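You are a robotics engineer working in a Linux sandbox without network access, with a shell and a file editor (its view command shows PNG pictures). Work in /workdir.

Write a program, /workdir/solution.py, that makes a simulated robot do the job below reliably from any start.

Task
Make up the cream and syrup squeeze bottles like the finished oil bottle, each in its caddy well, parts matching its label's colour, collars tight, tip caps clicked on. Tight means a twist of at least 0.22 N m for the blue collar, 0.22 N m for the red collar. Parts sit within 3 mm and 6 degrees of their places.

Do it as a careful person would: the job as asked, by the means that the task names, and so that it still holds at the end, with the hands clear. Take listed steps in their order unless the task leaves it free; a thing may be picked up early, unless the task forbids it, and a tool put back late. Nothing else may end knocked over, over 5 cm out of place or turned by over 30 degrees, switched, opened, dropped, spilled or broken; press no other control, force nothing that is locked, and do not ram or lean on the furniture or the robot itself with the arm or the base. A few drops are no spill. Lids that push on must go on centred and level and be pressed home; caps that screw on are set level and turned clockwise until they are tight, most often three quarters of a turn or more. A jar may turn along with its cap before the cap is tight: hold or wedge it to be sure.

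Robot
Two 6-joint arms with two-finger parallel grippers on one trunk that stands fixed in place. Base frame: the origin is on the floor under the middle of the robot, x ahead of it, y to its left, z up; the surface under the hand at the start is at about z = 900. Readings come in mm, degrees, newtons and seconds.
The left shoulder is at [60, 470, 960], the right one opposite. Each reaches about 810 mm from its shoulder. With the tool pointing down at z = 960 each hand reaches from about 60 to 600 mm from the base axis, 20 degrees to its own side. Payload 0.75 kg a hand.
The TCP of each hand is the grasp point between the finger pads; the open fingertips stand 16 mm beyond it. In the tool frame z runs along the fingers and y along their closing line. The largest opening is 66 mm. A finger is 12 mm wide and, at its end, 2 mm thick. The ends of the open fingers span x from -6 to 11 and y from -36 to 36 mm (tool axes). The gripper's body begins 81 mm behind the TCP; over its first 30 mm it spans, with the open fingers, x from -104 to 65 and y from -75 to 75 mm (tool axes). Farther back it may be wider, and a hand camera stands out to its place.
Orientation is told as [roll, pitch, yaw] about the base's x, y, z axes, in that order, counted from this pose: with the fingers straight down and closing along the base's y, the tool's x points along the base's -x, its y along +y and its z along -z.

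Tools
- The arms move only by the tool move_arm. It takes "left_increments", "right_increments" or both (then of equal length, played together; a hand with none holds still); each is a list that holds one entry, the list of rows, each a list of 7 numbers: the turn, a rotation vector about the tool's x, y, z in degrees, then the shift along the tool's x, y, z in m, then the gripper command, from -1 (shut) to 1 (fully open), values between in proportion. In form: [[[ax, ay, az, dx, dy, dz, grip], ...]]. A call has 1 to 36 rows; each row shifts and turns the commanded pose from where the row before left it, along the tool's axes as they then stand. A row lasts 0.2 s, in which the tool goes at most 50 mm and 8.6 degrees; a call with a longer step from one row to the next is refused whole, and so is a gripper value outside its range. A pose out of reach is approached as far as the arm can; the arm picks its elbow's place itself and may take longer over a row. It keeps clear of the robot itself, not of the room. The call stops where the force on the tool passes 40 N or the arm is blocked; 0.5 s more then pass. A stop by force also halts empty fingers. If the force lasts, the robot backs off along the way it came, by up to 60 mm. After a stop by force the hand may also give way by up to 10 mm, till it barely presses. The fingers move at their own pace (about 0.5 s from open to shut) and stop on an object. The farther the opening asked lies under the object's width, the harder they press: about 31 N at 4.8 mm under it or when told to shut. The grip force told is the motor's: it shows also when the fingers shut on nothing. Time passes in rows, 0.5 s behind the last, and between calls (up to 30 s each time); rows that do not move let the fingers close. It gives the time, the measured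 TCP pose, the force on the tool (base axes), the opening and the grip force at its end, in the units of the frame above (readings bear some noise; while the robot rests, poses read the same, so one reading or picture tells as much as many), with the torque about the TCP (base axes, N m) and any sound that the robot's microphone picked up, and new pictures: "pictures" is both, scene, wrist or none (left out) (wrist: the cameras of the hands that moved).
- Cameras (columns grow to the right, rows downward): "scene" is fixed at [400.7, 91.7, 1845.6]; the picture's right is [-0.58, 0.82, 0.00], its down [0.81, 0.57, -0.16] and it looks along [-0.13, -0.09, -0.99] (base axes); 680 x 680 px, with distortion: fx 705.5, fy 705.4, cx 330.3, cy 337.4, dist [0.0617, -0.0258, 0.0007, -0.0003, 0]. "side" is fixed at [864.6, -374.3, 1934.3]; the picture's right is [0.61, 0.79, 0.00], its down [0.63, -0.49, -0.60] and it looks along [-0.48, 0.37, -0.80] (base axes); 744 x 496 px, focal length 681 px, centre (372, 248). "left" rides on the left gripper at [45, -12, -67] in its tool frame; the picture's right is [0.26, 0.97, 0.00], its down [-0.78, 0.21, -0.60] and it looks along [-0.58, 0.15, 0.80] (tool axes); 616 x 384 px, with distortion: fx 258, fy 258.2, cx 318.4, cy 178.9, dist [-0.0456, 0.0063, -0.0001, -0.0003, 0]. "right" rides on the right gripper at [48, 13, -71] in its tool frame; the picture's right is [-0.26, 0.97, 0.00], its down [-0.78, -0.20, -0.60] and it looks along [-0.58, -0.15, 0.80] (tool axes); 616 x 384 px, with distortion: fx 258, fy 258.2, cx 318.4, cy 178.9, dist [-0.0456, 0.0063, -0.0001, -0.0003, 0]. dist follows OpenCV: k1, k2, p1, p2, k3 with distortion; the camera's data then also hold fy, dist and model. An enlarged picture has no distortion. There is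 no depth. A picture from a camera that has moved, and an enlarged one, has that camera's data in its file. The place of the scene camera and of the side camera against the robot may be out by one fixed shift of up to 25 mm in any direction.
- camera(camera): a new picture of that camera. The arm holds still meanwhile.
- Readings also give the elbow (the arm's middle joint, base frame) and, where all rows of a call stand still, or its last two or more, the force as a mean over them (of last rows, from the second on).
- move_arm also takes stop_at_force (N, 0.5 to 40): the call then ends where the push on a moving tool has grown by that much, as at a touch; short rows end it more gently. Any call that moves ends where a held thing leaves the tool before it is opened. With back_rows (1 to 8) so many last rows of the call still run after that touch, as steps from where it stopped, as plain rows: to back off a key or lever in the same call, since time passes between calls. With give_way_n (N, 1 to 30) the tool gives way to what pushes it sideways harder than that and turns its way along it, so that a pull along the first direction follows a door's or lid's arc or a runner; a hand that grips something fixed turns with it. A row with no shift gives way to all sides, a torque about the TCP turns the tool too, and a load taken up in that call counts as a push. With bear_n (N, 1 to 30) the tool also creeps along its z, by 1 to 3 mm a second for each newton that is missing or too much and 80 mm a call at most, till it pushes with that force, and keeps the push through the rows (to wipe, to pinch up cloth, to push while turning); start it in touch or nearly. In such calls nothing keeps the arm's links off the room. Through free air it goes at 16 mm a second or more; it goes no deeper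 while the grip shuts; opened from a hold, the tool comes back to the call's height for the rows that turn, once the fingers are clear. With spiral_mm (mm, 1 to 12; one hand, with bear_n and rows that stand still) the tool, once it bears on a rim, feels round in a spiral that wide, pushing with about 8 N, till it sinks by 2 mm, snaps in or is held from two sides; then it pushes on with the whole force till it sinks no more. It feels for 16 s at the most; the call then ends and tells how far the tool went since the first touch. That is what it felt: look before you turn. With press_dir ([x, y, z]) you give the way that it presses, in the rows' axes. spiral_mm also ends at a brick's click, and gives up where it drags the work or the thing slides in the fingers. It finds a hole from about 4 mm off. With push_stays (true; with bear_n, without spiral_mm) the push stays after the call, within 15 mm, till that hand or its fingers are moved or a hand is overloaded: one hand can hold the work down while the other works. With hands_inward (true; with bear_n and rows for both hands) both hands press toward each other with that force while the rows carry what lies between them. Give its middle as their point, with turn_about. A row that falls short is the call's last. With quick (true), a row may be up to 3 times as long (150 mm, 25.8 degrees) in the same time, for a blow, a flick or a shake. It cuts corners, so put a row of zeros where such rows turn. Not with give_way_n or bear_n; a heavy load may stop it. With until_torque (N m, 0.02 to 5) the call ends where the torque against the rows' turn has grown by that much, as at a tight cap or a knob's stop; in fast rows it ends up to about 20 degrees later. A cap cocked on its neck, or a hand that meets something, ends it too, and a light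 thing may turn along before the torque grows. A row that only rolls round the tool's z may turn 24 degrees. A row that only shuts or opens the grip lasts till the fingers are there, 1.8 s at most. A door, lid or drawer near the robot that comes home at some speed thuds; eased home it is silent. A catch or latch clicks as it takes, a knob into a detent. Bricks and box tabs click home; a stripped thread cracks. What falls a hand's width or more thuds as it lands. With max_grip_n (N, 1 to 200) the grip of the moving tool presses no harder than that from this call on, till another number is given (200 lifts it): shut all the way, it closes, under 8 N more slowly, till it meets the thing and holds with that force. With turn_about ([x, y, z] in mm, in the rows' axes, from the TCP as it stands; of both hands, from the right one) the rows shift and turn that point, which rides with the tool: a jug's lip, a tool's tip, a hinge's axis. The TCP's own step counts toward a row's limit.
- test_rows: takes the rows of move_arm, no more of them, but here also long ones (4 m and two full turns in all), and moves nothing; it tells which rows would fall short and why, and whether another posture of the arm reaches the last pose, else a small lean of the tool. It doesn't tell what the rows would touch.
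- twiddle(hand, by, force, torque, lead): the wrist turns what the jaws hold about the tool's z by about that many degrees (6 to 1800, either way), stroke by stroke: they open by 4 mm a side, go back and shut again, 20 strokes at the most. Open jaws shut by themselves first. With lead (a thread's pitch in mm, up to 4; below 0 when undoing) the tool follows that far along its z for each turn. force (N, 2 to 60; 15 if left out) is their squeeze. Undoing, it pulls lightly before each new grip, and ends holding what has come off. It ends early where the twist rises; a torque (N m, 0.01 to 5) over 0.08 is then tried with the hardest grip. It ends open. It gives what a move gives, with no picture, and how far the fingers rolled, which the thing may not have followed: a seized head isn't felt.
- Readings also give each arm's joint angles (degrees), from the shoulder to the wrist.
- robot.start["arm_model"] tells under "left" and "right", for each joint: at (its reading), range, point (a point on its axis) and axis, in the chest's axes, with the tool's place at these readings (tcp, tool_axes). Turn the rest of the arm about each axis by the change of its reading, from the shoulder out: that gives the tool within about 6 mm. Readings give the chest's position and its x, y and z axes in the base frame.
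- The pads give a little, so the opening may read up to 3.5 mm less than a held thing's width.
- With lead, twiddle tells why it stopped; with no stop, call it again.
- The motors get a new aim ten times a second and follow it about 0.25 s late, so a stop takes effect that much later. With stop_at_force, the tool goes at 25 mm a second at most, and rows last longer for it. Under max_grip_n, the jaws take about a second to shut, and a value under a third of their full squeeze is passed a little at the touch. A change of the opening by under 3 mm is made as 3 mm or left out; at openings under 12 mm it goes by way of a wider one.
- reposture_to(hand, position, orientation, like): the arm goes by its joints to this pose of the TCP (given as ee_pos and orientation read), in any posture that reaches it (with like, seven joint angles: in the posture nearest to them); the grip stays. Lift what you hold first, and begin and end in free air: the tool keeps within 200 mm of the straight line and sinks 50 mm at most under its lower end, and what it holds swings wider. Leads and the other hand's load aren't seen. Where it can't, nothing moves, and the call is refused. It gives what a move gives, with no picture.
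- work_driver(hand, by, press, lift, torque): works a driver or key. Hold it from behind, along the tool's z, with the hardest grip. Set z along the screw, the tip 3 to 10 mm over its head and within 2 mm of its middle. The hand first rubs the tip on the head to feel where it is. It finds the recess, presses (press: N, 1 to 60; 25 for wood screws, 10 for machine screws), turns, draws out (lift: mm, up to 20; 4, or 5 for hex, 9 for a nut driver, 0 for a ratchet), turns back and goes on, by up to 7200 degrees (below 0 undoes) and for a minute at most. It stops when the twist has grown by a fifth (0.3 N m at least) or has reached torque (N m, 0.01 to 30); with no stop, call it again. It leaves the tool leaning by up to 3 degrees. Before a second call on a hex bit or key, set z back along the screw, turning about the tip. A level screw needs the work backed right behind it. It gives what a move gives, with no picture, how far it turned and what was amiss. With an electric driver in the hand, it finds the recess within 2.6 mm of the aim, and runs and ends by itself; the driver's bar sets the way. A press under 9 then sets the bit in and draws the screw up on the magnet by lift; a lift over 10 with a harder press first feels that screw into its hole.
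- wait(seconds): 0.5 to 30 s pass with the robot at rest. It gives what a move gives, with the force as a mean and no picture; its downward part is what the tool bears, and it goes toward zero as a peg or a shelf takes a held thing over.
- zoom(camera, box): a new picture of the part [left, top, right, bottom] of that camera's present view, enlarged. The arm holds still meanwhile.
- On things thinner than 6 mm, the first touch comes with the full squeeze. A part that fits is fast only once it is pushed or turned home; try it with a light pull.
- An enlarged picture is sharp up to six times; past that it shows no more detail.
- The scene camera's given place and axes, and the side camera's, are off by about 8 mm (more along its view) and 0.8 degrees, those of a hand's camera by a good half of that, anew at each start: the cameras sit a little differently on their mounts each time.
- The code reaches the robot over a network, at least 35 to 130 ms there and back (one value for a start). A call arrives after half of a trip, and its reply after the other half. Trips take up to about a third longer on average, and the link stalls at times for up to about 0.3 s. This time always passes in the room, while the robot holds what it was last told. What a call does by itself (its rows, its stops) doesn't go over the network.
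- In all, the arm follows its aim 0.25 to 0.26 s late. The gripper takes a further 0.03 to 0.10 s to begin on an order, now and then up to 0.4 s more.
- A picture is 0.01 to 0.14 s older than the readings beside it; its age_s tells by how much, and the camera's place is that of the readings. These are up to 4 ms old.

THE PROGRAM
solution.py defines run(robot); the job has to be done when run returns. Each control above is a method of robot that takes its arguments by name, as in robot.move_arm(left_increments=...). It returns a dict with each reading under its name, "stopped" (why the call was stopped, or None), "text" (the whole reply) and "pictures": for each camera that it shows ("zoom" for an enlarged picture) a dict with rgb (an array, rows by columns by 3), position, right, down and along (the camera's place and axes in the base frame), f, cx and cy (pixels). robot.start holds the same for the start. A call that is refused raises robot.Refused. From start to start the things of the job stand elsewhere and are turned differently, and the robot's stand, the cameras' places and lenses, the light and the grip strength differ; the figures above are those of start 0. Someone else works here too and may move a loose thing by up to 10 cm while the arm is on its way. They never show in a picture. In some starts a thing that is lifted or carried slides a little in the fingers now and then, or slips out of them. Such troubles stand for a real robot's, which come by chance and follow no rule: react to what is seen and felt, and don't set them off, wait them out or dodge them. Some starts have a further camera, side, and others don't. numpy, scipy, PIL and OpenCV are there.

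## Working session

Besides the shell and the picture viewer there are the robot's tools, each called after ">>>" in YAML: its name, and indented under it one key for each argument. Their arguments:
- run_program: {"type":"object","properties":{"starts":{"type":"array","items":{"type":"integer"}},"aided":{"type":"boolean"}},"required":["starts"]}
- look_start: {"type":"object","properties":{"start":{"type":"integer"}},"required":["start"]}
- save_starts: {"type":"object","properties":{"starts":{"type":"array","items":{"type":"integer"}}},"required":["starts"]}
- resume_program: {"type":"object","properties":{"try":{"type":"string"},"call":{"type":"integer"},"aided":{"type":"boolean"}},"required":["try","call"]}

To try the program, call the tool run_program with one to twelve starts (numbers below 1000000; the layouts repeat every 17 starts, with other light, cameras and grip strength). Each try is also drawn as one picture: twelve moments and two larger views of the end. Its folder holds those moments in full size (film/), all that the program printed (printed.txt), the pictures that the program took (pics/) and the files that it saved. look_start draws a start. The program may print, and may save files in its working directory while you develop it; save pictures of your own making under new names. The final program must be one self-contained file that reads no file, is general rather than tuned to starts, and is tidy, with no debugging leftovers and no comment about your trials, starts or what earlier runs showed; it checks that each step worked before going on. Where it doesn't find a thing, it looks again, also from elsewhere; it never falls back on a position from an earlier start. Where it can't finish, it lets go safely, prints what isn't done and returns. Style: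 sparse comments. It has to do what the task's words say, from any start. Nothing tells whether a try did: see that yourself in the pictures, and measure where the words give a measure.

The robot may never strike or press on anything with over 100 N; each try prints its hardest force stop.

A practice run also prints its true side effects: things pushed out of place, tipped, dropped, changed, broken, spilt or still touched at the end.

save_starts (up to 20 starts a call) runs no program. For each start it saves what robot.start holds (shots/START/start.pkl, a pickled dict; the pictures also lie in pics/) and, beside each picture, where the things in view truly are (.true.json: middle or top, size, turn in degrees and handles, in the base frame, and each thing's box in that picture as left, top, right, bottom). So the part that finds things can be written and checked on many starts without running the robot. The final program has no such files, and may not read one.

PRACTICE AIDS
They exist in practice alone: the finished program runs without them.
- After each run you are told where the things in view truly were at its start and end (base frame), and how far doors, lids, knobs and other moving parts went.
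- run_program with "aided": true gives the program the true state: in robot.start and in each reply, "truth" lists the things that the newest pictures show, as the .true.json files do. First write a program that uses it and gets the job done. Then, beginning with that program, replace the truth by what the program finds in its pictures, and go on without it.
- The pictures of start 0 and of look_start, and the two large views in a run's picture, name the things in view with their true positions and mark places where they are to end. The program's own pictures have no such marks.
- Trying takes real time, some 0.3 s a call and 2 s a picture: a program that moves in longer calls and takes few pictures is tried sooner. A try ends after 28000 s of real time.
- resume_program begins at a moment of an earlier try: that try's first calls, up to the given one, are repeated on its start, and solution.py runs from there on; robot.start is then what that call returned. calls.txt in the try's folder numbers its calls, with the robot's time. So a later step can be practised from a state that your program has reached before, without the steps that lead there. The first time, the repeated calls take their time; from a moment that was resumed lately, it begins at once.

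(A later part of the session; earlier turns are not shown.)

```bash
cd /workdir; grep -v '^\S* \S*   pic' runs/015_start0/log.txt | cut -c1-170 | sed -n '1,175p'
```

```text
[27 61s] == fit red bottle (checkpoint 27) real 13s cpu 15s pics 1
[27 61s] == transfer red bottle {'cost': 1.6, 'side': 'left', 'grip': 78.5, 'tilt': 35.0, 'take': -69.8, 'put': -87.3, 'spot': None} (checkpoint 27) real 13s cpu 15s pics
[28 79s]     r 17 [ 230. -450. 1160.   -0.   10.] miss [ 0.07  0.31 -2.55] turn 0.8 F [ 3.5 -1.1  2.9] Tz 0.03 w66.0 --+-++ 
[30 85s]     l 16 [ 498.1  179.7 1086.3  -69.8   35. ] miss [-0.03 -0.03  1.89] turn 0.4 F [-10.7   3.2  -4.8] Tz 0.12 w66.0 -+-++- 
[32 88s]     l 4 [ 513.3  139.3 1024.8  -70.    35. ] miss [-0.72  1.34 -0.21] turn 0.2 F [-3.5  1.7  0.9] Tz -0.09 w66.0 ++-+-- 
[33 88s]     red bottle in None local [523.86 110.59 900.  ] lean 0.0 | at [523.86 110.59 900.  ] lean 0.0 | true [525.0, 105.0] z900.0 yaw 109 tilt 0
[34 90s]     l 3 [ 518.4  125.9 1004.3  -70.2   35. ] miss [ 0.49 -1.71 -1.56] turn 0.1 F [-6.1  3.5 -0.2] Tz -0.13 w66.0 ++-+-- 
[35 91s]     l 2 [520.7 119.4 994.5 -70.2  35. ] miss [-0.18 -0.51  0.96] turn 0.1 F [-12.    6.4  -1.4] Tz -0.13 w66.0 ++---+ 
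[36 92s]     l 1 [522.2 115.1 988.  -70.2  35. ] miss [ 0.11 -0.01  0.65] turn 0.2 F [-11.3   6.5  -1.5] Tz -0.17 w66.0 ++---+ 
[38 95s]     l 5 [ 522.2  115.1 1013.   -70.2   35. ] miss [-0.38 -0.23 10.27] turn 0.9 F [ 1.3 -1.4 -7.7] Tz 0.13 w46.8 ----++ 
[39 95s]     red bottle in left tool local [47.57 -0.24 73.24] lean 144.5 | at [522.44 112.98 915.21] lean 1.4 | true [525.0, 106.0] z915.0 yaw 109 tilt 1
[40 100s]     l 10 [ 425.1  113.7 1043.2  -87.1   35.5] miss [-1.54  0.82 -1.52] turn 0.4 F [12.4 -7.6 -0.5] Tz -0.10 w46.8 --++-- 
[41 100s]     red bottle in left tool local [47.7  -0.32 73.28] lean 144.4 | at [426.06 108.98 956.92] lean 0.4 | true [427.0, 104.0] z957.0 yaw 92 tilt 1
[41 100s]     caddy in None local [426.06  93.89 900.  ] lean 0.0 | at [426.06  93.89 900.  ] lean 0.0 | true [427.0, 89.0] z900.0 yaw -88 tilt 0
[42 105s]     l 7 [ 428.4   49.8 1037.4  -87.2   35.6] miss [-0.56  0.8   0.51] turn 0.2 F [ 1.5 -1.1  2.1] Tz -0.13 w46.8 ++++-- 
[43 105s]     red bottle in left tool local [47.77 -0.37 73.21] lean 144.4 | at [428.76  45.75 949.58] lean 0.3 | true [430.0, 41.0] z949.0 yaw 92 tilt 1
[43 105s]     caddy in None local [426.03  94.07 900.  ] lean 0.0 | at [426.03  94.07 900.  ] lean 0.0 | true [427.0, 89.0] z900.0 yaw -88 tilt 0
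[44 107s]     l 2 [ 428.4   50.  1031.3  -87.    35.6] miss [-0.01  0.12  0.58] turn 0.2 F [1.7 0.  1.5] Tz -0.14 w46.8 ++++-- 
[45 108s]     l 1 [ 428.4   50.  1028.3  -87.    35.6] miss [ 0.69  0.91 -0.27] turn 0.1 F [ 2.1 -0.1  2.2] Tz -0.13 w46.8 +++--+ 
[46 108s]     red bottle in left tool local [47.79 -0.31 73.19] lean 144.4 | at [427.48  45.54 941.31] lean 0.4 | true [428.0, 40.0] z941.0 yaw 92 tilt 1
[47 109s]     l 1 [ 428.3   50.  1025.8  -87.1   35.6] miss [ 0.78 -0.01  1.57] turn 0.3 F [ 2.7 -2.1  1.6] Tz -0.10 w46.8 -+++-- 
[48 110s]     l 1 [ 428.3   50.  1025.8  -87.1   35.6] miss [ 1.49 -2.02  1.41] turn 0.6 F [-9.9  7.6 -5.4] Tz 0.13 w46.8 -+-++- 
[49 111s]     l 1 [ 428.3   50.  1025.8  -87.1   35.6] miss [-0.51 -0.46 -0.34] turn 0.2 F [-8.4  8.4 -4.5] Tz -0.07 w46.8 ++---+ 
[50 112s]     l 1 [ 428.3   50.  1025.8  -87.1   35.6] miss [-1.77  0.49 -0.37] turn 0.4 F [0.  0.6 1.1] Tz -0.06 w46.8 ++++-- 
[51 113s]     l 1 [ 428.3   50.  1025.8  -87.1   35.6] miss [-0.22  0.52  1.08] turn 0.1 F [ 2.4 -2.2  0.3] Tz 0.09 w46.8 -++++- 
[52 114s]     l 1 [ 428.3   50.  1025.8  -87.1   35.6] miss [ 1.47 -0.42  1.3 ] turn 0.4 F [-6.4  3.7 -2.9] Tz -0.03 w46.8 -+--++ 
[53 115s]     l 1 [ 428.3   50.  1025.8  -87.1   35.6] miss [ 0.96 -0.18  0.52] turn 0.3 F [-8.8  7.  -5. ] Tz 0.01 w46.8 -+---+ 
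[54 116s]     l 2 [ 428.3   50.  1019.5  -87.1   35.6] miss [-1.42  0.44 -1.76] turn 0.5 F [ 2.6 -1.7  2.1] Tz -0.14 w46.8 ++++-- T
[55 118s]     l 2 [ 428.3   50.  1013.2  -87.1   35.6] miss [-1.68  1.97 -7.3 ] turn 0.7 F [ 6.1 -1.   9. ] Tz -0.27 w46.8 ++++-- T
[56 119s]     l 2 [ 428.3   50.  1006.9  -87.1   35.6] miss [ -1.96   2.22 -13.24] turn 1.2 F [ 7.4 -2.5 14.9] Tz -0.23 w46.8 ++++-- T
[57 120s]     l 2 [ 428.3   50.  1000.6  -87.1   35.6] miss [ 0.07 -0.46 -7.38] turn 0.6 F [ 2.7 -0.8  2.3] Tz -0.07 w46.8 ++++-- T
[58 121s]     l 2 [428.3  50.  994.3 -87.1  35.6] miss [ 0.3  -0.89 -4.8 ] turn 0.3 F [ 2.8 -2.5  2.3] Tz -0.13 w46.8 -+++-- T
[59 121s]     red bottle in left tool local [48.55 -0.65 72.47] lean 143.6 | at [427.34  47.73 911.77] lean 1.1 | true [428.0, 42.0] z912.0 yaw 92 tilt 0
[60 124s]     l 7 [ 428.3   50.  1036.3  -87.1   35.6] miss [-0.75  0.43  0.37] turn 0.2 F [ 1.1 -1.9 -7.8] Tz 0.14 w46.8 ----++ 
[61 126s]     l 1 [ 428.8   50.1 1037.1  -87.1   36.4] miss [-0.15  0.71 -1.39] turn 0.2 F [11.  -9.5  0.3] Tz -0.13 w46.8 --++-- 
[62 126s]     red bottle in left tool local [48.37 -0.57 72.6 ] lean 143.8 | at [428.26  45.68 951.52] lean 0.3 | true [429.0, 40.0] z951.0 yaw 92 tilt 1
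[62 126s]     caddy in None local [426.05  94.11 900.  ] lean 0.0 | at [426.05  94.11 900.  ] lean 0.0 | true [427.0, 89.0] z900.0 yaw -88 tilt 0
[63 128s]     l 1 [ 428.6   50.  1031.2  -87.    36.2] miss [-0.64  0.07 -2.76] turn 0.4 F [ 13.2 -10.3   0.6] Tz -0.11 w46.8 --++-- 
[64 129s]     l 1 [ 428.6   50.  1028.2  -87.    36.2] miss [-0.94  0.02 -1.22] turn 0.4 F [ 11.7 -10.5   0.2] Tz -0.15 w46.8 --++-- 
[65 129s]     red bottle in left tool local [48.34 -0.54 72.63] lean 143.8 | at [428.93  46.27 941.97] lean 0.4 | true [429.0, 41.0] z941.0 yaw 92 tilt 1
[66 130s]     l 1 [ 428.6   50.1 1025.7  -87.    36.2] miss [-1.09 -0.03 -2.75] turn 0.5 F [11.6 -8.4  0.2] Tz -0.14 w46.8 --++-- 
[67 131s]     l 1 [ 428.6   50.1 1025.7  -87.    36.2] miss [0.85 0.37 3.08] turn 0.8 F [ 13.1 -11.5  -0.2] Tz -0.15 w46.8 --++-- 
[68 132s]     l 1 [ 428.6   50.1 1025.7  -87.    36.2] miss [ 0.99 -0.97  2.46] turn 0.5 F [ 2.5 -1.7 -7.3] Tz 0.12 w46.8 ----++ 
[69 133s]     l 1 [ 428.6   50.1 1025.7  -87.    36.2] miss [ 0.47 -0.58 -0.49] turn 0.7 F [ 0.6 -1.2 -7.3] Tz 0.14 w46.8 ---++- 
[70 134s]     l 1 [ 428.6   50.1 1025.7  -87.    36.2] miss [ 0.41 -0.57 -0.71] turn 0.6 F [ 4.3 -3.4 -4.1] Tz -0.06 w46.8 +-+--- 
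[71 135s]     l 1 [ 428.6   50.1 1025.7  -87.    36.2] miss [ 0.59 -0.57 -1.11] turn 0.6 F [ 3.8 -3.1 -5.2] Tz -0.05 w46.8 +-++-- 
[72 136s]     l 1 [ 428.6   50.1 1025.7  -87.    36.2] miss [-0.78  0.44  0.09] turn 0.5 F [-9.9  8.4 -6.2] Tz 0.12 w46.8 ++--++ 
[73 137s]     l 2 [ 428.6   50.1 1019.4  -87.    36.2] miss [-0.5   1.62 -2.03] turn 0.5 F [-0.2  1.2  2.1] Tz -0.18 w46.8 -+++-- T
[74 139s]     l 2 [ 428.6   50.1 1013.1  -87.    36.2] miss [-1.55  2.63 -7.25] turn 1.0 F [ 5.9 -0.6 11.9] Tz -0.35 w46.8 ++++-- T
[75 140s]     l 2 [ 428.6   50.1 1006.8  -87.    36.2] miss [-0.28  0.73 -4.89] turn 0.3 F [ 0.  -0.5  0.6] Tz 0.12 w46.8 ++++-- T
[76 141s]     l 2 [ 428.6   50.1 1000.5  -87.    36.2] miss [ 0.68 -0.72 -3.12] turn 0.4 F [ 2.1 -3.3  1.1] Tz -0.15 w46.8 -+++-- T
[77 142s]     l 2 [428.6  50.1 994.2 -87.   36.2] miss [ 0.16 -0.47 -3.51] turn 0.3 F [0.2 0.  1.8] Tz -0.15 w46.8 -+++-- T
[78 142s]     red bottle in left tool local [49.08 -0.69 71.77] lean 143.1 | at [427.9   47.67 910.57] lean 1.3 | true [429.0, 42.0] z910.0 yaw 92 tilt 1
[80 145s]     l 2 [ 428.3   55.9 1004.2  -87.    36.2] miss [-1.49  2.46 -6.8 ] turn 1.1 F [ 7.4 -6.4 -1.6] Tz 0.11 w65.8 ----++ 
[81 147s]     l 4 [ 427.2   76.6 1035.5  -87.    36.2] miss [ 0.73 -0.98  0.28] turn 0.4 F [ 2.6 -2.9 -4.9] Tz 0.13 w65.8 ----++ 
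[82 147s]     red bottle in caddy local [-47.16   0.43   8.02] lean 0.3 | at [427.95  47.28 908.02] lean 0.3 | true [428.0, 42.0] z908.0 yaw 92 tilt 0
[82 147s] == fit red nozzle (checkpoint 82) real 104s cpu 29s pics 12
[82 147s] == transfer red nozzle {'cost': 8.3, 'side': 'left', 'grip': 22, 'tilt': 28.0, 'take': -66.4, 'put': -61.0, 'spot': None} (checkpoint 82) real 104s cpu 30s pics
[84 153s]     l 12 [ 288.8  -54.9 1037.9  -66.4   28. ] miss [-0.31 -0.61 -6.65] turn 0.5 F [  6.7 -13.    4.1] Tz -0.03 w37.8 +-+--+ 
[86 155s]     l 4 [302.7 -87.4 971.7 -66.4  28. ] miss [-0.23 -0.38  1.66] turn 0.3 F [-6.4 11.9 -1. ] Tz -0.01 w37.8 ++---+ 
[87 155s]     red nozzle in None local [ 312.64 -110.19  900.  ] lean 0.0 | at [ 312.64 -110.19  900.  ] lean 0.0 | true [312.0, -114.0] z900.0 yaw 118 tilt 0
[88 157s]     l 3 [307.4 -98.3 949.6 -66.4  28. ] miss [ 0.27 -0.24 -0.37] turn 0.1 F [-5.7 12.9  0.6] Tz -0.03 w37.8 ++-+-+ 
[89 158s]     l 2 [ 309.7 -103.4  939.   -66.4   28. ] miss [ 0.49 -0.2   0.46] turn 0.1 F [-5.3 13.2  0.1] Tz -0.07 w37.8 ++---+ 
[90 159s]     l 1 [ 311.2 -106.9  932.   -66.4   28. ] miss [-0.07  0.68 -0.03] turn 0.2 F [-5.7 13.2 -1. ] Tz -0.02 w37.8 ++---+ 
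[92 162s]     l 5 [ 311.2 -106.9  957.   -66.4   28. ] miss [-0.35 -0.75  5.34] turn 0.6 F [ 0.8 -1.1 -5.6] Tz 0.03 w14.2 ---++- 
[93 162s]     red nozzle in left tool local [12.73 -0.06 28.95] lean 151.9 | at [ 312.33 -108.25  919.56] lean 0.6 | true [312.0, -112.0] z919.0 yaw 118 tilt 1
[94 168s]     l 18 [ 401.5   93.4 1083.7  -61.    28.1] miss [ 0.68  1.41 -0.88] turn 0.4 F [ 9.1 -9.1  3.1] Tz 0.05 w14.5 --+++- 
[95 168s]     red nozzle in left tool local [12.77  0.03 28.82] lean 152.3 | at [ 402.12   89.61 1052.88] lean 0.6 | true [403.0, 85.0] z1053.0 yaw 124 tilt 0
[95 168s]     red bottle in caddy local [-47.03   0.48   7.89] lean 0.3 | at [427.64  46.79 907.89] lean 0.3 | true [428.0, 42.0] z908.0 yaw 92 tilt 0
[96 172s]     l 6 [ 426.5   47.9 1077.5  -61.    27.7] miss [-1.05  0.34 -0.17] turn 0.4 F [ 11.4 -10.8   4.5] Tz 0.00 w14.5 --++-- 
[97 172s]     red nozzle in left tool local [12.7   0.01 28.82] lean 152.7 | at [ 428.55   45.33 1046.22] lean 0.5 | true [429.0, 40.0] z1046.0 yaw 124 tilt 0
[97 172s]     red bottle in caddy local [-47.08   0.54   7.96] lean 0.2 | at [427.53  46.76 907.96] lean 0.2 | true [428.0, 42.0] z908.0 yaw 92 tilt 0
[98 173s]     l 1 [ 426.6   47.9 1071.6  -61.    27.3] miss [-0.37  0.6  -2.47] turn 0.5 F [ 5.9 -6.6  0.4] Tz 0.09 w14.5 --++-- 
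[99 174s]     l 1 [ 426.6   47.9 1068.6  -61.    27.3] miss [ 0.41 -0.28 -0.27] turn 0.2 F [ 11.1 -11.    4.3] Tz 0.00 w14.5 --++-- 
[100 174s]     red nozzle in left tool local [12.86  0.02 28.78] lean 152.4 | at [ 427.1    46.8  1037.33] lean 0.4 | true [428.0, 42.0] z1037.0 yaw 124 tilt 1
[101 176s]     l 1 [ 426.6   48.  1066.1  -61.    27.6] miss [-0.68 -0.13  0.65] turn 0.3 F [ 11.9 -11.4   4.6] Tz -0.09 w14.5 +-+--+ 
[102 177s]     l 1 [ 426.6   48.  1066.1  -61.    27.6] miss [ 0.5  -0.17  0.74] turn 0.2 F [ 11.1 -11.6   4.7] Tz -0.07 w14.5 +-++-- 
[103 178s]     l 1 [ 426.6   48.  1066.1  -61.    27.6] miss [0.46 0.16 0.21] turn 0.4 F [ 1.3 -3.1 -2.8] Tz 0.07 w14.5 ---+-- 
[104 179s]     l 2 [ 426.6   48.1 1062.   -61.    27.6] miss [-0.09  0.14  0.11] turn 0.3 F [ 12.8 -12.    4.2] Tz -0.09 w14.5 --+--- T
[105 180s]     l 2 [ 426.6   48.1 1057.8  -61.    27.6] miss [ 0.09 -0.54  0.42] turn 0.3 F [ 10.8 -10.9   3.8] Tz -0.02 w14.5 --+--- T
[106 181s]     l 2 [ 426.6   48.1 1053.6  -61.    27.6] miss [-0.11 -0.38 -0.77] turn 0.4 F [ 11.2 -12.2   5. ] Tz -0.02 w14.5 --++-- T
[107 181s]     red nozzle in left tool local [12.6   0.03 28.98] lean 152.1 | at [ 427.64   46.75 1023.02] lean 0.2 | true [428.0, 42.0] z1023.0 yaw 124 tilt 0
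[109 184s]     l 2 [ 424.3   52.1 1064.5  -61.    27.6] miss [ 1.29 -0.72  2.68] turn 0.2 F [ 0.4 -0.3 -5.3] Tz 0.05 w38.5 ----++ 
[110 186s]     l 4 [ 416.5   66.3 1098.5  -61.    27.6] miss [-0.68  0.44  1.67] turn 0.3 F [ 0.2 -1.1 -5.9] Tz 0.02 w38.5 ----++ 
[111 186s]     red nozzle in red bottle local [ -0.13  -0.22 114.56] lean 0.4 | at [ 427.57   46.55 1022.54] lean 0.2 | true [428.0, 42.0] z1023.0 yaw 124 tilt 0
[111 186s] == fit red collar (checkpoint 111) real 151s cpu 37s pics 20
[111 186s] == transfer red collar {'cost': 0.1, 'side': 'left', 'grip': 11.5, 'tilt': 35.0, 'take': -62.5, 'put': -49.1, 'spot': None} (checkpoint 111) real 151s cpu 37s 
[113 192s]     l 12 [ 296.5   15.6 1019.3  -62.5   35. ] miss [-1.16 -0.53 -5.25] turn 0.5 F [1.2 0.2 3.8] Tz -0.02 w60.5 +++--- 
[115 195s]     l 4 [316.4 -22.6 957.8 -62.5  35. ] miss [ 0.83 -1.31  0.79] turn 0.3 F [-4.3  8.6  0.4] Tz -0.04 w60.5 ++---+ 
[116 195s]     red collar in None local [330.58 -49.91 900.  ] lean 0.0 | at [330.58 -49.91 900.  ] lean 0.0 | true [330.0, -53.0] z900.0 yaw -76 tilt 0
[117 197s]     l 3 [323.1 -35.5 937.3 -62.5  35. ] miss [0.28 0.32 0.07] turn 0.1 F [-5.5  8.8  0.3] Tz -0.04 w60.5 -+-+-- 
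[118 198s]     l 2 [326.3 -41.6 927.5 -62.5  35. ] miss [ 0.21 -0.02  0.2 ] turn 0.2 F [-5.3  8.8  0.5] Tz -0.01 w60.5 -+---+ 
[119 199s]     l 1 [328.4 -45.7 921.  -62.5  35. ] miss [0.25 0.15 0.05] turn 0.1 F [-4.1 10.4  0.1] Tz 0.01 w60.5 ++---+ 
[121 202s]     l 5 [328.4 -45.7 946.  -62.5  35. ] miss [-1.99  0.55  0.29] turn 0.3 F [ 0.  -1.1 -4.7] Tz 0.03 w37.0 ----++ 
[122 202s]     red collar in left tool local [ 8.97 -0.02 19.3 ] lean 144.9 | at [331.93 -49.73 924.99] lean 0.2 | true [332.0, -54.0] z925.0 yaw -77 tilt 0
[123 207s]     l 13 [ 383.8   96.8 1113.9  -49.1   35.1] miss [1.7  0.44 0.52] turn 0.1 F [ 0.4 -1.3 -4.5] Tz 0.04 w37.0 ---++- 
[124 207s]     red collar in left tool local [ 8.83  0.03 19.39] lean 145.2 | at [ 384.48   93.42 1092.23] lean 0.4 | true [385.0, 89.0] z1092.0 yaw -64 tilt 0
[124 207s]     red bottle in caddy local [-47.13   0.75   8.01] lean 0.2 | at [427.25  46.63 908.01] lean 0.2 | true [428.0, 42.0] z908.0 yaw 92 tilt 0
[125 211s]     l 7 [ 425.3   49.1 1107.9  -49.1   34.8] miss [-0.57 -0.75 -2.97] turn 0.2 F [ 10.7 -10.5   5.6] Tz 0.00 w37.0 --++-+ 
[126 211s]     red collar in left tool local [ 8.89  0.   19.34] lean 145.1 | at [ 428.3    46.64 1090.  ] lean 0.4 | true [429.0, 42.0] z1089.0 yaw -63 tilt 1
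[126 211s]     red bottle in caddy local [-47.12   0.75   8.02] lean 0.2 | at [427.27  46.62 908.02] lean 0.2 | true [428.0, 42.0] z908.0 yaw 92 tilt 0
[127 213s]     l 1 [ 425.3   49.1 1101.9  -49.1   34.9] miss [-0.94 -0.46 -0.12] turn 0.3 F [ 10.8 -11.5   4.7] Tz 0.04 w37.0 +-+--+ 
[128 215s]     l 7 [ 425.2   49.2 1062.9  -49.1   34.9] miss [ 0.28  0.79 -2.56] turn 0.3 F [ 7.8 -8.5  1.9] Tz 0.00 w37.0 +-+--+ 
[129 215s]     red collar in left tool local [ 8.99  0.   19.33] lean 145.1 | at [ 427.36   45.43 1044.23] lean 0.3 | true [428.0, 41.0] z1044.0 yaw -64 tilt 0
[130 217s]     l 1 [ 425.2   49.2 1060.4  -49.1   34.9] miss [ 0.5  -0.08 -0.93] turn 0.2 F [  8.5 -10.2   3.2] Tz 0.02 w37.0 --+--- 
[131 218s]     l 1 [ 425.2   49.2 1060.4  -49.1   34.9] miss [ 0.06 -0.03  1.06] turn 0.3 F [ 8.3 -8.4  2.1] Tz -0.08 w37.0 --+--+ 
[132 219s]     l 2 [ 425.2   49.2 1055.9  -49.1   34.9] miss [ 0.05 -0.22 -3.24] turn 0.3 F [ 8.  -9.5  3.5] Tz -0.03 w37.0 --+--- T
[133 220s]     l 2 [ 425.1   49.2 1051.4  -49.1   34.9] miss [ 0.08 -0.41  0.25] turn 0.4 F [  8.6 -10.7   1.5] Tz -0.01 w37.0 --+--- T
[134 221s]     l 2 [ 425.1   49.2 1046.9  -49.1   34.9] miss [ 0.09 -0.1  -1.3 ] turn 0.8 F [ 9.3 -9.6  4.9] Tz -0.04 w37.0 +-+--+ T
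[135 221s]     red collar in left tool local [ 8.92  0.04 19.46] lean 144.9 | at [ 427.72   46.5  1026.92] lean 0.6 | true [428.0, 42.0] z1027.0 yaw -64 tilt 0
[137 224s]     l 2 [ 421.4   53.5 1057.1  -49.1   34.9] miss [0.44 0.3  3.93] turn 0.4 F [ 2.8 -2.1 -5. ] Tz 0.04 w60.0 +--++- 
[138 226s]     l 4 [ 408.3   68.7 1088.8  -49.1   34.9] miss [-0.36 -0.31 -0.47] turn 0.2 F [ 4.  -4.8 -3.2] Tz 0.03 w60.0 ---++- 
[139 226s]     red collar in red bottle local [ -0.11  -0.38 118.77] lean 0.8 | at [ 428.61   45.79 1026.78] lean 0.3 | true [429.0, 41.0] z1027.0 yaw -64 tilt 0
[139 226s] == tighten red collar (checkpoint 139) real 206s cpu 46s pics 28
[141 230s]     l 3 [ 389.3   91.1 1154.2  -49.    28. ] miss [ 0.29 -1.85  1.49] turn 0.4 F [-8.   9.2 -7.9] Tz -0.01 w52.0 -+-++- 
[143 232s]     l 3 [ 412.3   64.5 1088.   -49.    28. ] miss [-0.44  1.97 -3.12] turn 0.3 F [ 1.8 -0.3  5. ] Tz -0.04 w52.0 +++--+ 
[144 232s]     red collar in red bottle local [ -0.19  -0.46 118.68] lean 0.9 | at [ 428.56   45.76 1026.72] lean 0.4 | true [429.0, 41.0] z1027.0 yaw -64 tilt 0
[145 234s]     l 3 [ 420.    55.6 1065.8  -49.    28. ] miss [ 0.07  1.11 -0.43] turn 0.1 F [ 0.5 -0.1  3.9] Tz -0.03 w52.0 -++--+ 
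[146 236s]     l 2 [ 423.7   51.4 1055.3  -49.    28. ] miss [ 0.76 -0.96 -0.45] turn 0.1 F [ 1.5 -0.8  4.8] Tz 0.01 w52.0 -+++-- 
[147 236s]     l 1 [ 426.1   48.6 1048.2  -49.    28. ] miss [ 0.46 -0.56  1.12] turn 0.2 F [-6.   5.7 -0.7] Tz 0.00 w52.0 -+-+-+ 
[148 240s]     l 11 [ 424.9   45.8 1048.2    1.    28. ] miss [-0.42  0.41  2.87] turn 0.6 F [-8.3 13.8 -5.8] Tz -0.10 w52.0 ++--++ 
[149 240s]     red collar in red bottle local [  0.18  -0.24 118.79] lean 0.6 | at [ 428.24   46.05 1026.85] lean 0.5 | true [429.0, 41.0] z1027.0 yaw -64 tilt 0
[150 242s]     l 1 [ 424.5   46.  1048.3    1.    28. ] miss [-0.45  0.4   1.61] turn 0.3 F [-8.6 13.2 -5.7] Tz -0.11 w52.0 ++--++ 
[151 243s]     l 1 [ 424.5   46.  1048.3    1.    28. ] miss [0.05 0.2  0.06] turn 0.9 F [-9.4 12.7 -5.8] Tz -0.02 w52.0 -+-++- 
[152 244s]     l 1 [ 424.5   46.3 1048.3   -4.    28. ] miss [-0.03  0.72  1.78] turn 0.3 F [  8.9 -14.2   4.3] Tz 0.09 w52.0 --++-- 
[153 245s]     l 1 [ 424.6   46.6 1048.3   -9.    28. ] miss [0.07 1.03 2.04] turn 0.3 F [ 10.  -14.9   4.4] Tz 0.09 w52.0 --++-- 
[154 246s]     l 1 [ 424.6   46.9 1048.3  -14.    28. ] miss [0.48 1.51 1.05] turn 0.2 F [  9.1 -13.2   4.6] Tz 0.12 w52.0 --++-- 
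[155 246s]     l 1 [ 424.7   47.2 1048.3  -19.    28. ] miss [0.12 1.3  0.5 ] turn 0.4 F [  8.7 -14.    3.8] Tz 0.06 w52.0 --++-- 
[156 248s]     l 1 [ 424.8   47.5 1048.3  -24.    28. ] miss [ 0.35  0.8  -0.03] turn 0.4 F [  8.8 -14.2   4.3] Tz 0.06 w52.0 --++-- 
[157 248s]     l 1 [ 425.    47.8 1048.3  -29.    28. ] miss [0.25 0.41 0.09] turn 0.2 F [ 3.5 -4.9 -1.4] Tz -0.01 w52.0 --++-- 
[158 249s]     l 1 [ 425.1   48.1 1048.3  -34.    28. ] miss [0.29 0.23 0.5 ] turn 0.5 F [  9.8 -12.3   3.7] Tz 0.03 w52.0 --++-- 
[159 250s]     l 1 [ 425.3   48.3 1048.3  -39.    28. ] miss [-0.11  0.03 -0.03] turn 0.5 F [  9.5 -12.4   4.5] Tz 0.06 w52.0 --++-- 
[160 251s]     l 1 [ 425.5   48.5 1048.3  -44.    28. ] miss [-0.3  -0.1  -0.56] turn 0.2 F [ 6.5 -8.1  0.8] Tz 0.03 w52.0 ---+-- 
[161 252s]     l 1 [ 425.8   48.8 1048.3  -49.    28. ] miss [0.06 0.32 0.18] turn 0.5 F [  9.9 -12.    3.8] Tz -0.01 w52.0 --++-- 
[162 253s]     l 1 [ 426.    49.  1048.3  -54.    28. ] miss [ 0.74 -0.37  0.63] turn 0.5 F [ 10.2 -11.7   3.7] Tz 0.02 w52.0 --+++- 
[163 254s]     l 1 [ 426.3   49.1 1048.3  -59.    28. ] miss [ 1.82 -1.82  0.68] turn 0.1 F [-9.3  8.5 -4.7] Tz 0.08 w52.0 -+-++- 
[164 255s]     l 1 [ 426.6   49.3 1048.3  -64.    28. ] miss [ 1.27 -1.58 -0.14] turn 0.5 F [-10.4   7.8  -4.2] Tz 0.08 w52.0 -+-++- 
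[165 256s]     l 1 [ 426.8   49.4 1048.3  -69.    28. ] miss [ 0.51 -1.13  0.31] turn 0.5 F [-5.5  4.6 -2.7] Tz 0.02 w52.0 -+-++- 
[166 257s]     l 1 [ 427.1   49.5 1048.3  -74.    28. ] miss [ 0.48 -1.21  0.07] turn 0.5 F [-10.6   8.6  -5. ] Tz 0.05 w52.0 -+-++- 
[167 258s]     l 1 [ 427.5   49.6 1048.3  -79.    28. ] miss [ 0.5  -1.8   0.83] turn 0.5 F [-10.2   8.   -4.7] Tz 0.10 w52.0 -+-++- 
[168 259s]     l 1 [ 427.8   49.6 1048.3  -84.    28. ] miss [ 0.71 -1.34  0.26] turn 0.5 F [-11.6   9.1  -5.5] Tz 0.13 w52.0 -+-++- 
[169 260s]     l 1 [ 428.1   49.6 1048.3  -89.    28. ] miss [ 0.53 -1.11  0.31] turn 0.6 F [-10.1   8.7  -4.9] Tz 0.12 w52.0 -+-++- 
[170 261s]     l 1 [ 428.4   49.6 1048.3  -94.    28. ] miss [-0.2  -0.48  0.58] turn 0.7 F [-11.4   8.8  -5.8] Tz 0.12 w52.0 -+-++- 
[171 262s]     l 1 [ 428.7   49.6 1048.3  -99.    28. ] miss [0.02 0.05 1.23] turn 0.5 F [-12.4   9.4  -5.3] Tz 0.12 w52.0 -+-++- 
[172 262s]     red collar in red bottle local [  0.13  -0.17 118.84] lean 0.4 | at [ 428.14   46.09 1026.89] lean 0.3 | true [429.0, 41.0] z1027.0 yaw -64 tilt 0
[173 268s]     l 11 [ 424.5   46.  1048.4    1.    28. ] miss [ 1.53  0.2  -0.16] turn 0.2 F [-8.2 13.3 -5.4] Tz -0.08 w52.0 ++--++ 
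[174 268s]     red collar in red bottle local [  0.2   -0.14 118.96] lean 0.5 | at [ 428.38   46.14 1027.  ] lean 0.5 | true [429.0, 41.0] z1027.0 yaw -64 tilt 0
[175 270s]     l 1 [ 424.7   46.  1048.5    1.    28. ] miss [ 0.92  0.63 -0.29] turn 0.3 F [-8.4 13.2 -5.2] Tz -0.08 w52.0 -+--+- 
[176 271s]     l 1 [ 424.7   46.  1048.5    1.    28. ] miss [-0.61 -0.28  0.25] turn 0.2 F [-9.7 13.6 -6. ] Tz -0.02 w52.0 -+-++- 
[178 274s]     l 1 [ 424.7   46.3 1047.4   -4.    28. ] miss [-0.56  0.19 -1.14] turn 0.3 F [ 10.5 -14.9   5.4] Tz 0.13 w37.8 --++-- 
[179 274s]     l 1 [ 424.7   46.6 1047.4   -9.    28. ] miss [-0.82 -0.03 -1.07] turn 0.4 F [ 10.5 -15.5   3.5] Tz 0.15 w37.8 --++-- 
[180 275s]     l 1 [ 424.8   47.  1047.3  -14.    28. ] miss [-0.66  0.07 -1.09] turn 0.6 F [  8.2 -14.1   4.3] Tz 0.13 w37.8 --++-- 
[181 276s]     l 1 [ 424.9   47.3 1047.3  -19.    28. ] miss [-0.79  0.25 -0.83] turn 0.4 F [  9.2 -13.7   3.1] Tz 0.12 w37.8 --++-- 
[182 277s]     l 1 [ 425.    47.5 1047.3  -24.    28. ] miss [-0.77  0.31 -0.78] turn 0.3 F [  9.9 -13.2   4.4] Tz 0.11 w37.8 --++-- 
[183 278s]     l 1 [ 425.1   47.8 1047.2  -29.    28. ] miss [-0.58  0.06 -1.08] turn 0.5 F [ 10.3 -14.1   3.7] Tz 0.10 w37.8 --++-- 
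[184 279s]     l 1 [ 425.3   48.1 1047.2  -34.    28. ] miss [-0.15 -0.1  -0.77] turn 0.5 F [ 10.7 -14.6   3.4] Tz 0.06 w37.8 --++-- 
[185 280s]     l 1 [ 425.5   48.4 1047.1  -39.    28. ] miss [-0.58  0.58 -0.94] turn 0.4 F [  9.1 -12.2   2.2] Tz 0.09 w37.8 --++-- 
[186 281s]     l 1 [ 425.7   48.6 1047.1  -44.    28. ] miss [-0.36  0.06 -1.  ] turn 0.3 F [  8.4 -10.4   0.5] Tz 0.08 w37.8 --++-- 
[187 282s]     l 1 [ 425.9   48.8 1047.1  -49.    28. ] miss [-0.2   0.32 -0.73] turn 0.3 F [ 6.6 -9.1  0.1] Tz 0.08 w37.8 --++-- 
[188 283s]     l 1 [ 426.2   49.  1047.   -54.    28. ] miss [-0.29  0.54 -0.98] turn 0.5 F [  9.  -10.1   1. ] Tz 0.07 w37.8 --++-- 
[189 284s]     l 1 [ 426.4   49.2 1047.   -59.    28. ] miss [-0.06 -0.08 -1.03] turn 0.8 F [  9.2 -11.3   1.6] Tz 0.10 w37.8 --+++- 
[190 285s]     l 1 [ 426.7   49.3 1046.9  -64.    28. ] miss [ 0.31 -0.4  -1.12] turn 0.3 F [-10.3   7.7  -0.9] Tz 0.08 w37.8 -+-++- 
[191 286s]     l 1 [ 427.    49.4 1046.9  -69.    28. ] miss [ 0.17 -0.03 -1.07] turn 0.5 F [-9.4  7.3  0.9] Tz 0.13 w37.8 -+-++- 
[192 287s]     l 1 [ 427.3   49.5 1046.8  -74.    28. ] miss [ 0.32 -0.04 -0.66] turn 0.3 F [-9.6  6.3 -0.3] Tz 0.15 w37.8 -+-++- 
[193 288s]     l 1 [ 427.6   49.6 1046.8  -79.    28. ] miss [-0.19 -0.03 -1.03] turn 0.2 F [-5.5  3.7  0.1] Tz 0.08 w37.8 -+-++- 
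[194 289s]     l 1 [ 427.9   49.7 1046.8  -84.    28. ] miss [-0.34  0.06 -0.99] turn 0.4 F [-10.7   8.3  -0.6] Tz 0.19 w37.8 -+-++- 
[195 290s]     l 1 [ 428.2   49.7 1046.7  -89.    28. ] miss [ 0.14 -0.16 -0.84] turn 0.4 F [-10.1   8.3  -0.9] Tz 0.15 w37.8 -+-++- 
[196 291s]     l 1 [ 428.5   49.7 1046.7  -94.    28. ] miss [-0.12  0.2  -0.83] turn 0.5 F [-9.1  6.4  0.5] Tz 0.15 w37.8 -+-++- 
[197 292s]     l 1 [ 428.9   49.6 1046.6  -99.    28. ] miss [ 0.04  0.1  -0.95] turn 0.3 F [-8.2  5.8 -0.2] Tz 0.21 w37.8 -+-++- 
[198 293s]     l 1 [ 428.9   49.6 1047.6  -99.    28. ] miss [-0.06  0.    0.05] turn 0.3 F [-13.4   7.9  -2.3] Tz 0.19 w37.8 -+-++- 
[200 299s]     l 11 [ 424.7   46.  1047.6    1.    28. ] miss [ 0.03 -1.39 -0.54] turn 0.1 F [-7.7 12.9 -5.6] Tz -0.13 w51.8 ++--++ 
[201 299s]     red collar in red bottle local [  0.19  -0.21 118.15] lean 0.5 | at [ 428.4    45.96 1026.18] lean 0.6 | true [429.0, 41.0] z1026.0 yaw -164 tilt 0
[202 301s]     l 1 [ 424.7   45.8 1047.7    1.    28. ] miss [-1.08 -0.13 -0.1 ] turn 0.2 F [-9.2 14.2 -6.5] Tz -0.10 w51.8 ++-++- 
[203 302s]     l 1 [ 424.7   45.8 1047.7    1.    28. ] miss [-0.18  0.71 -0.51] turn 0.6 F [-9.4 12.5 -5.8] Tz -0.04 w51.8 -+-++- 
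[205 304s]     l 1 [ 424.7   46.1 1046.6   -4.    28. ] miss [ 0.06  0.07 -1.55] turn 0.2 F [ 10.2 -14.6   6.4] Tz 0.11 w37.0 --++-- 
```

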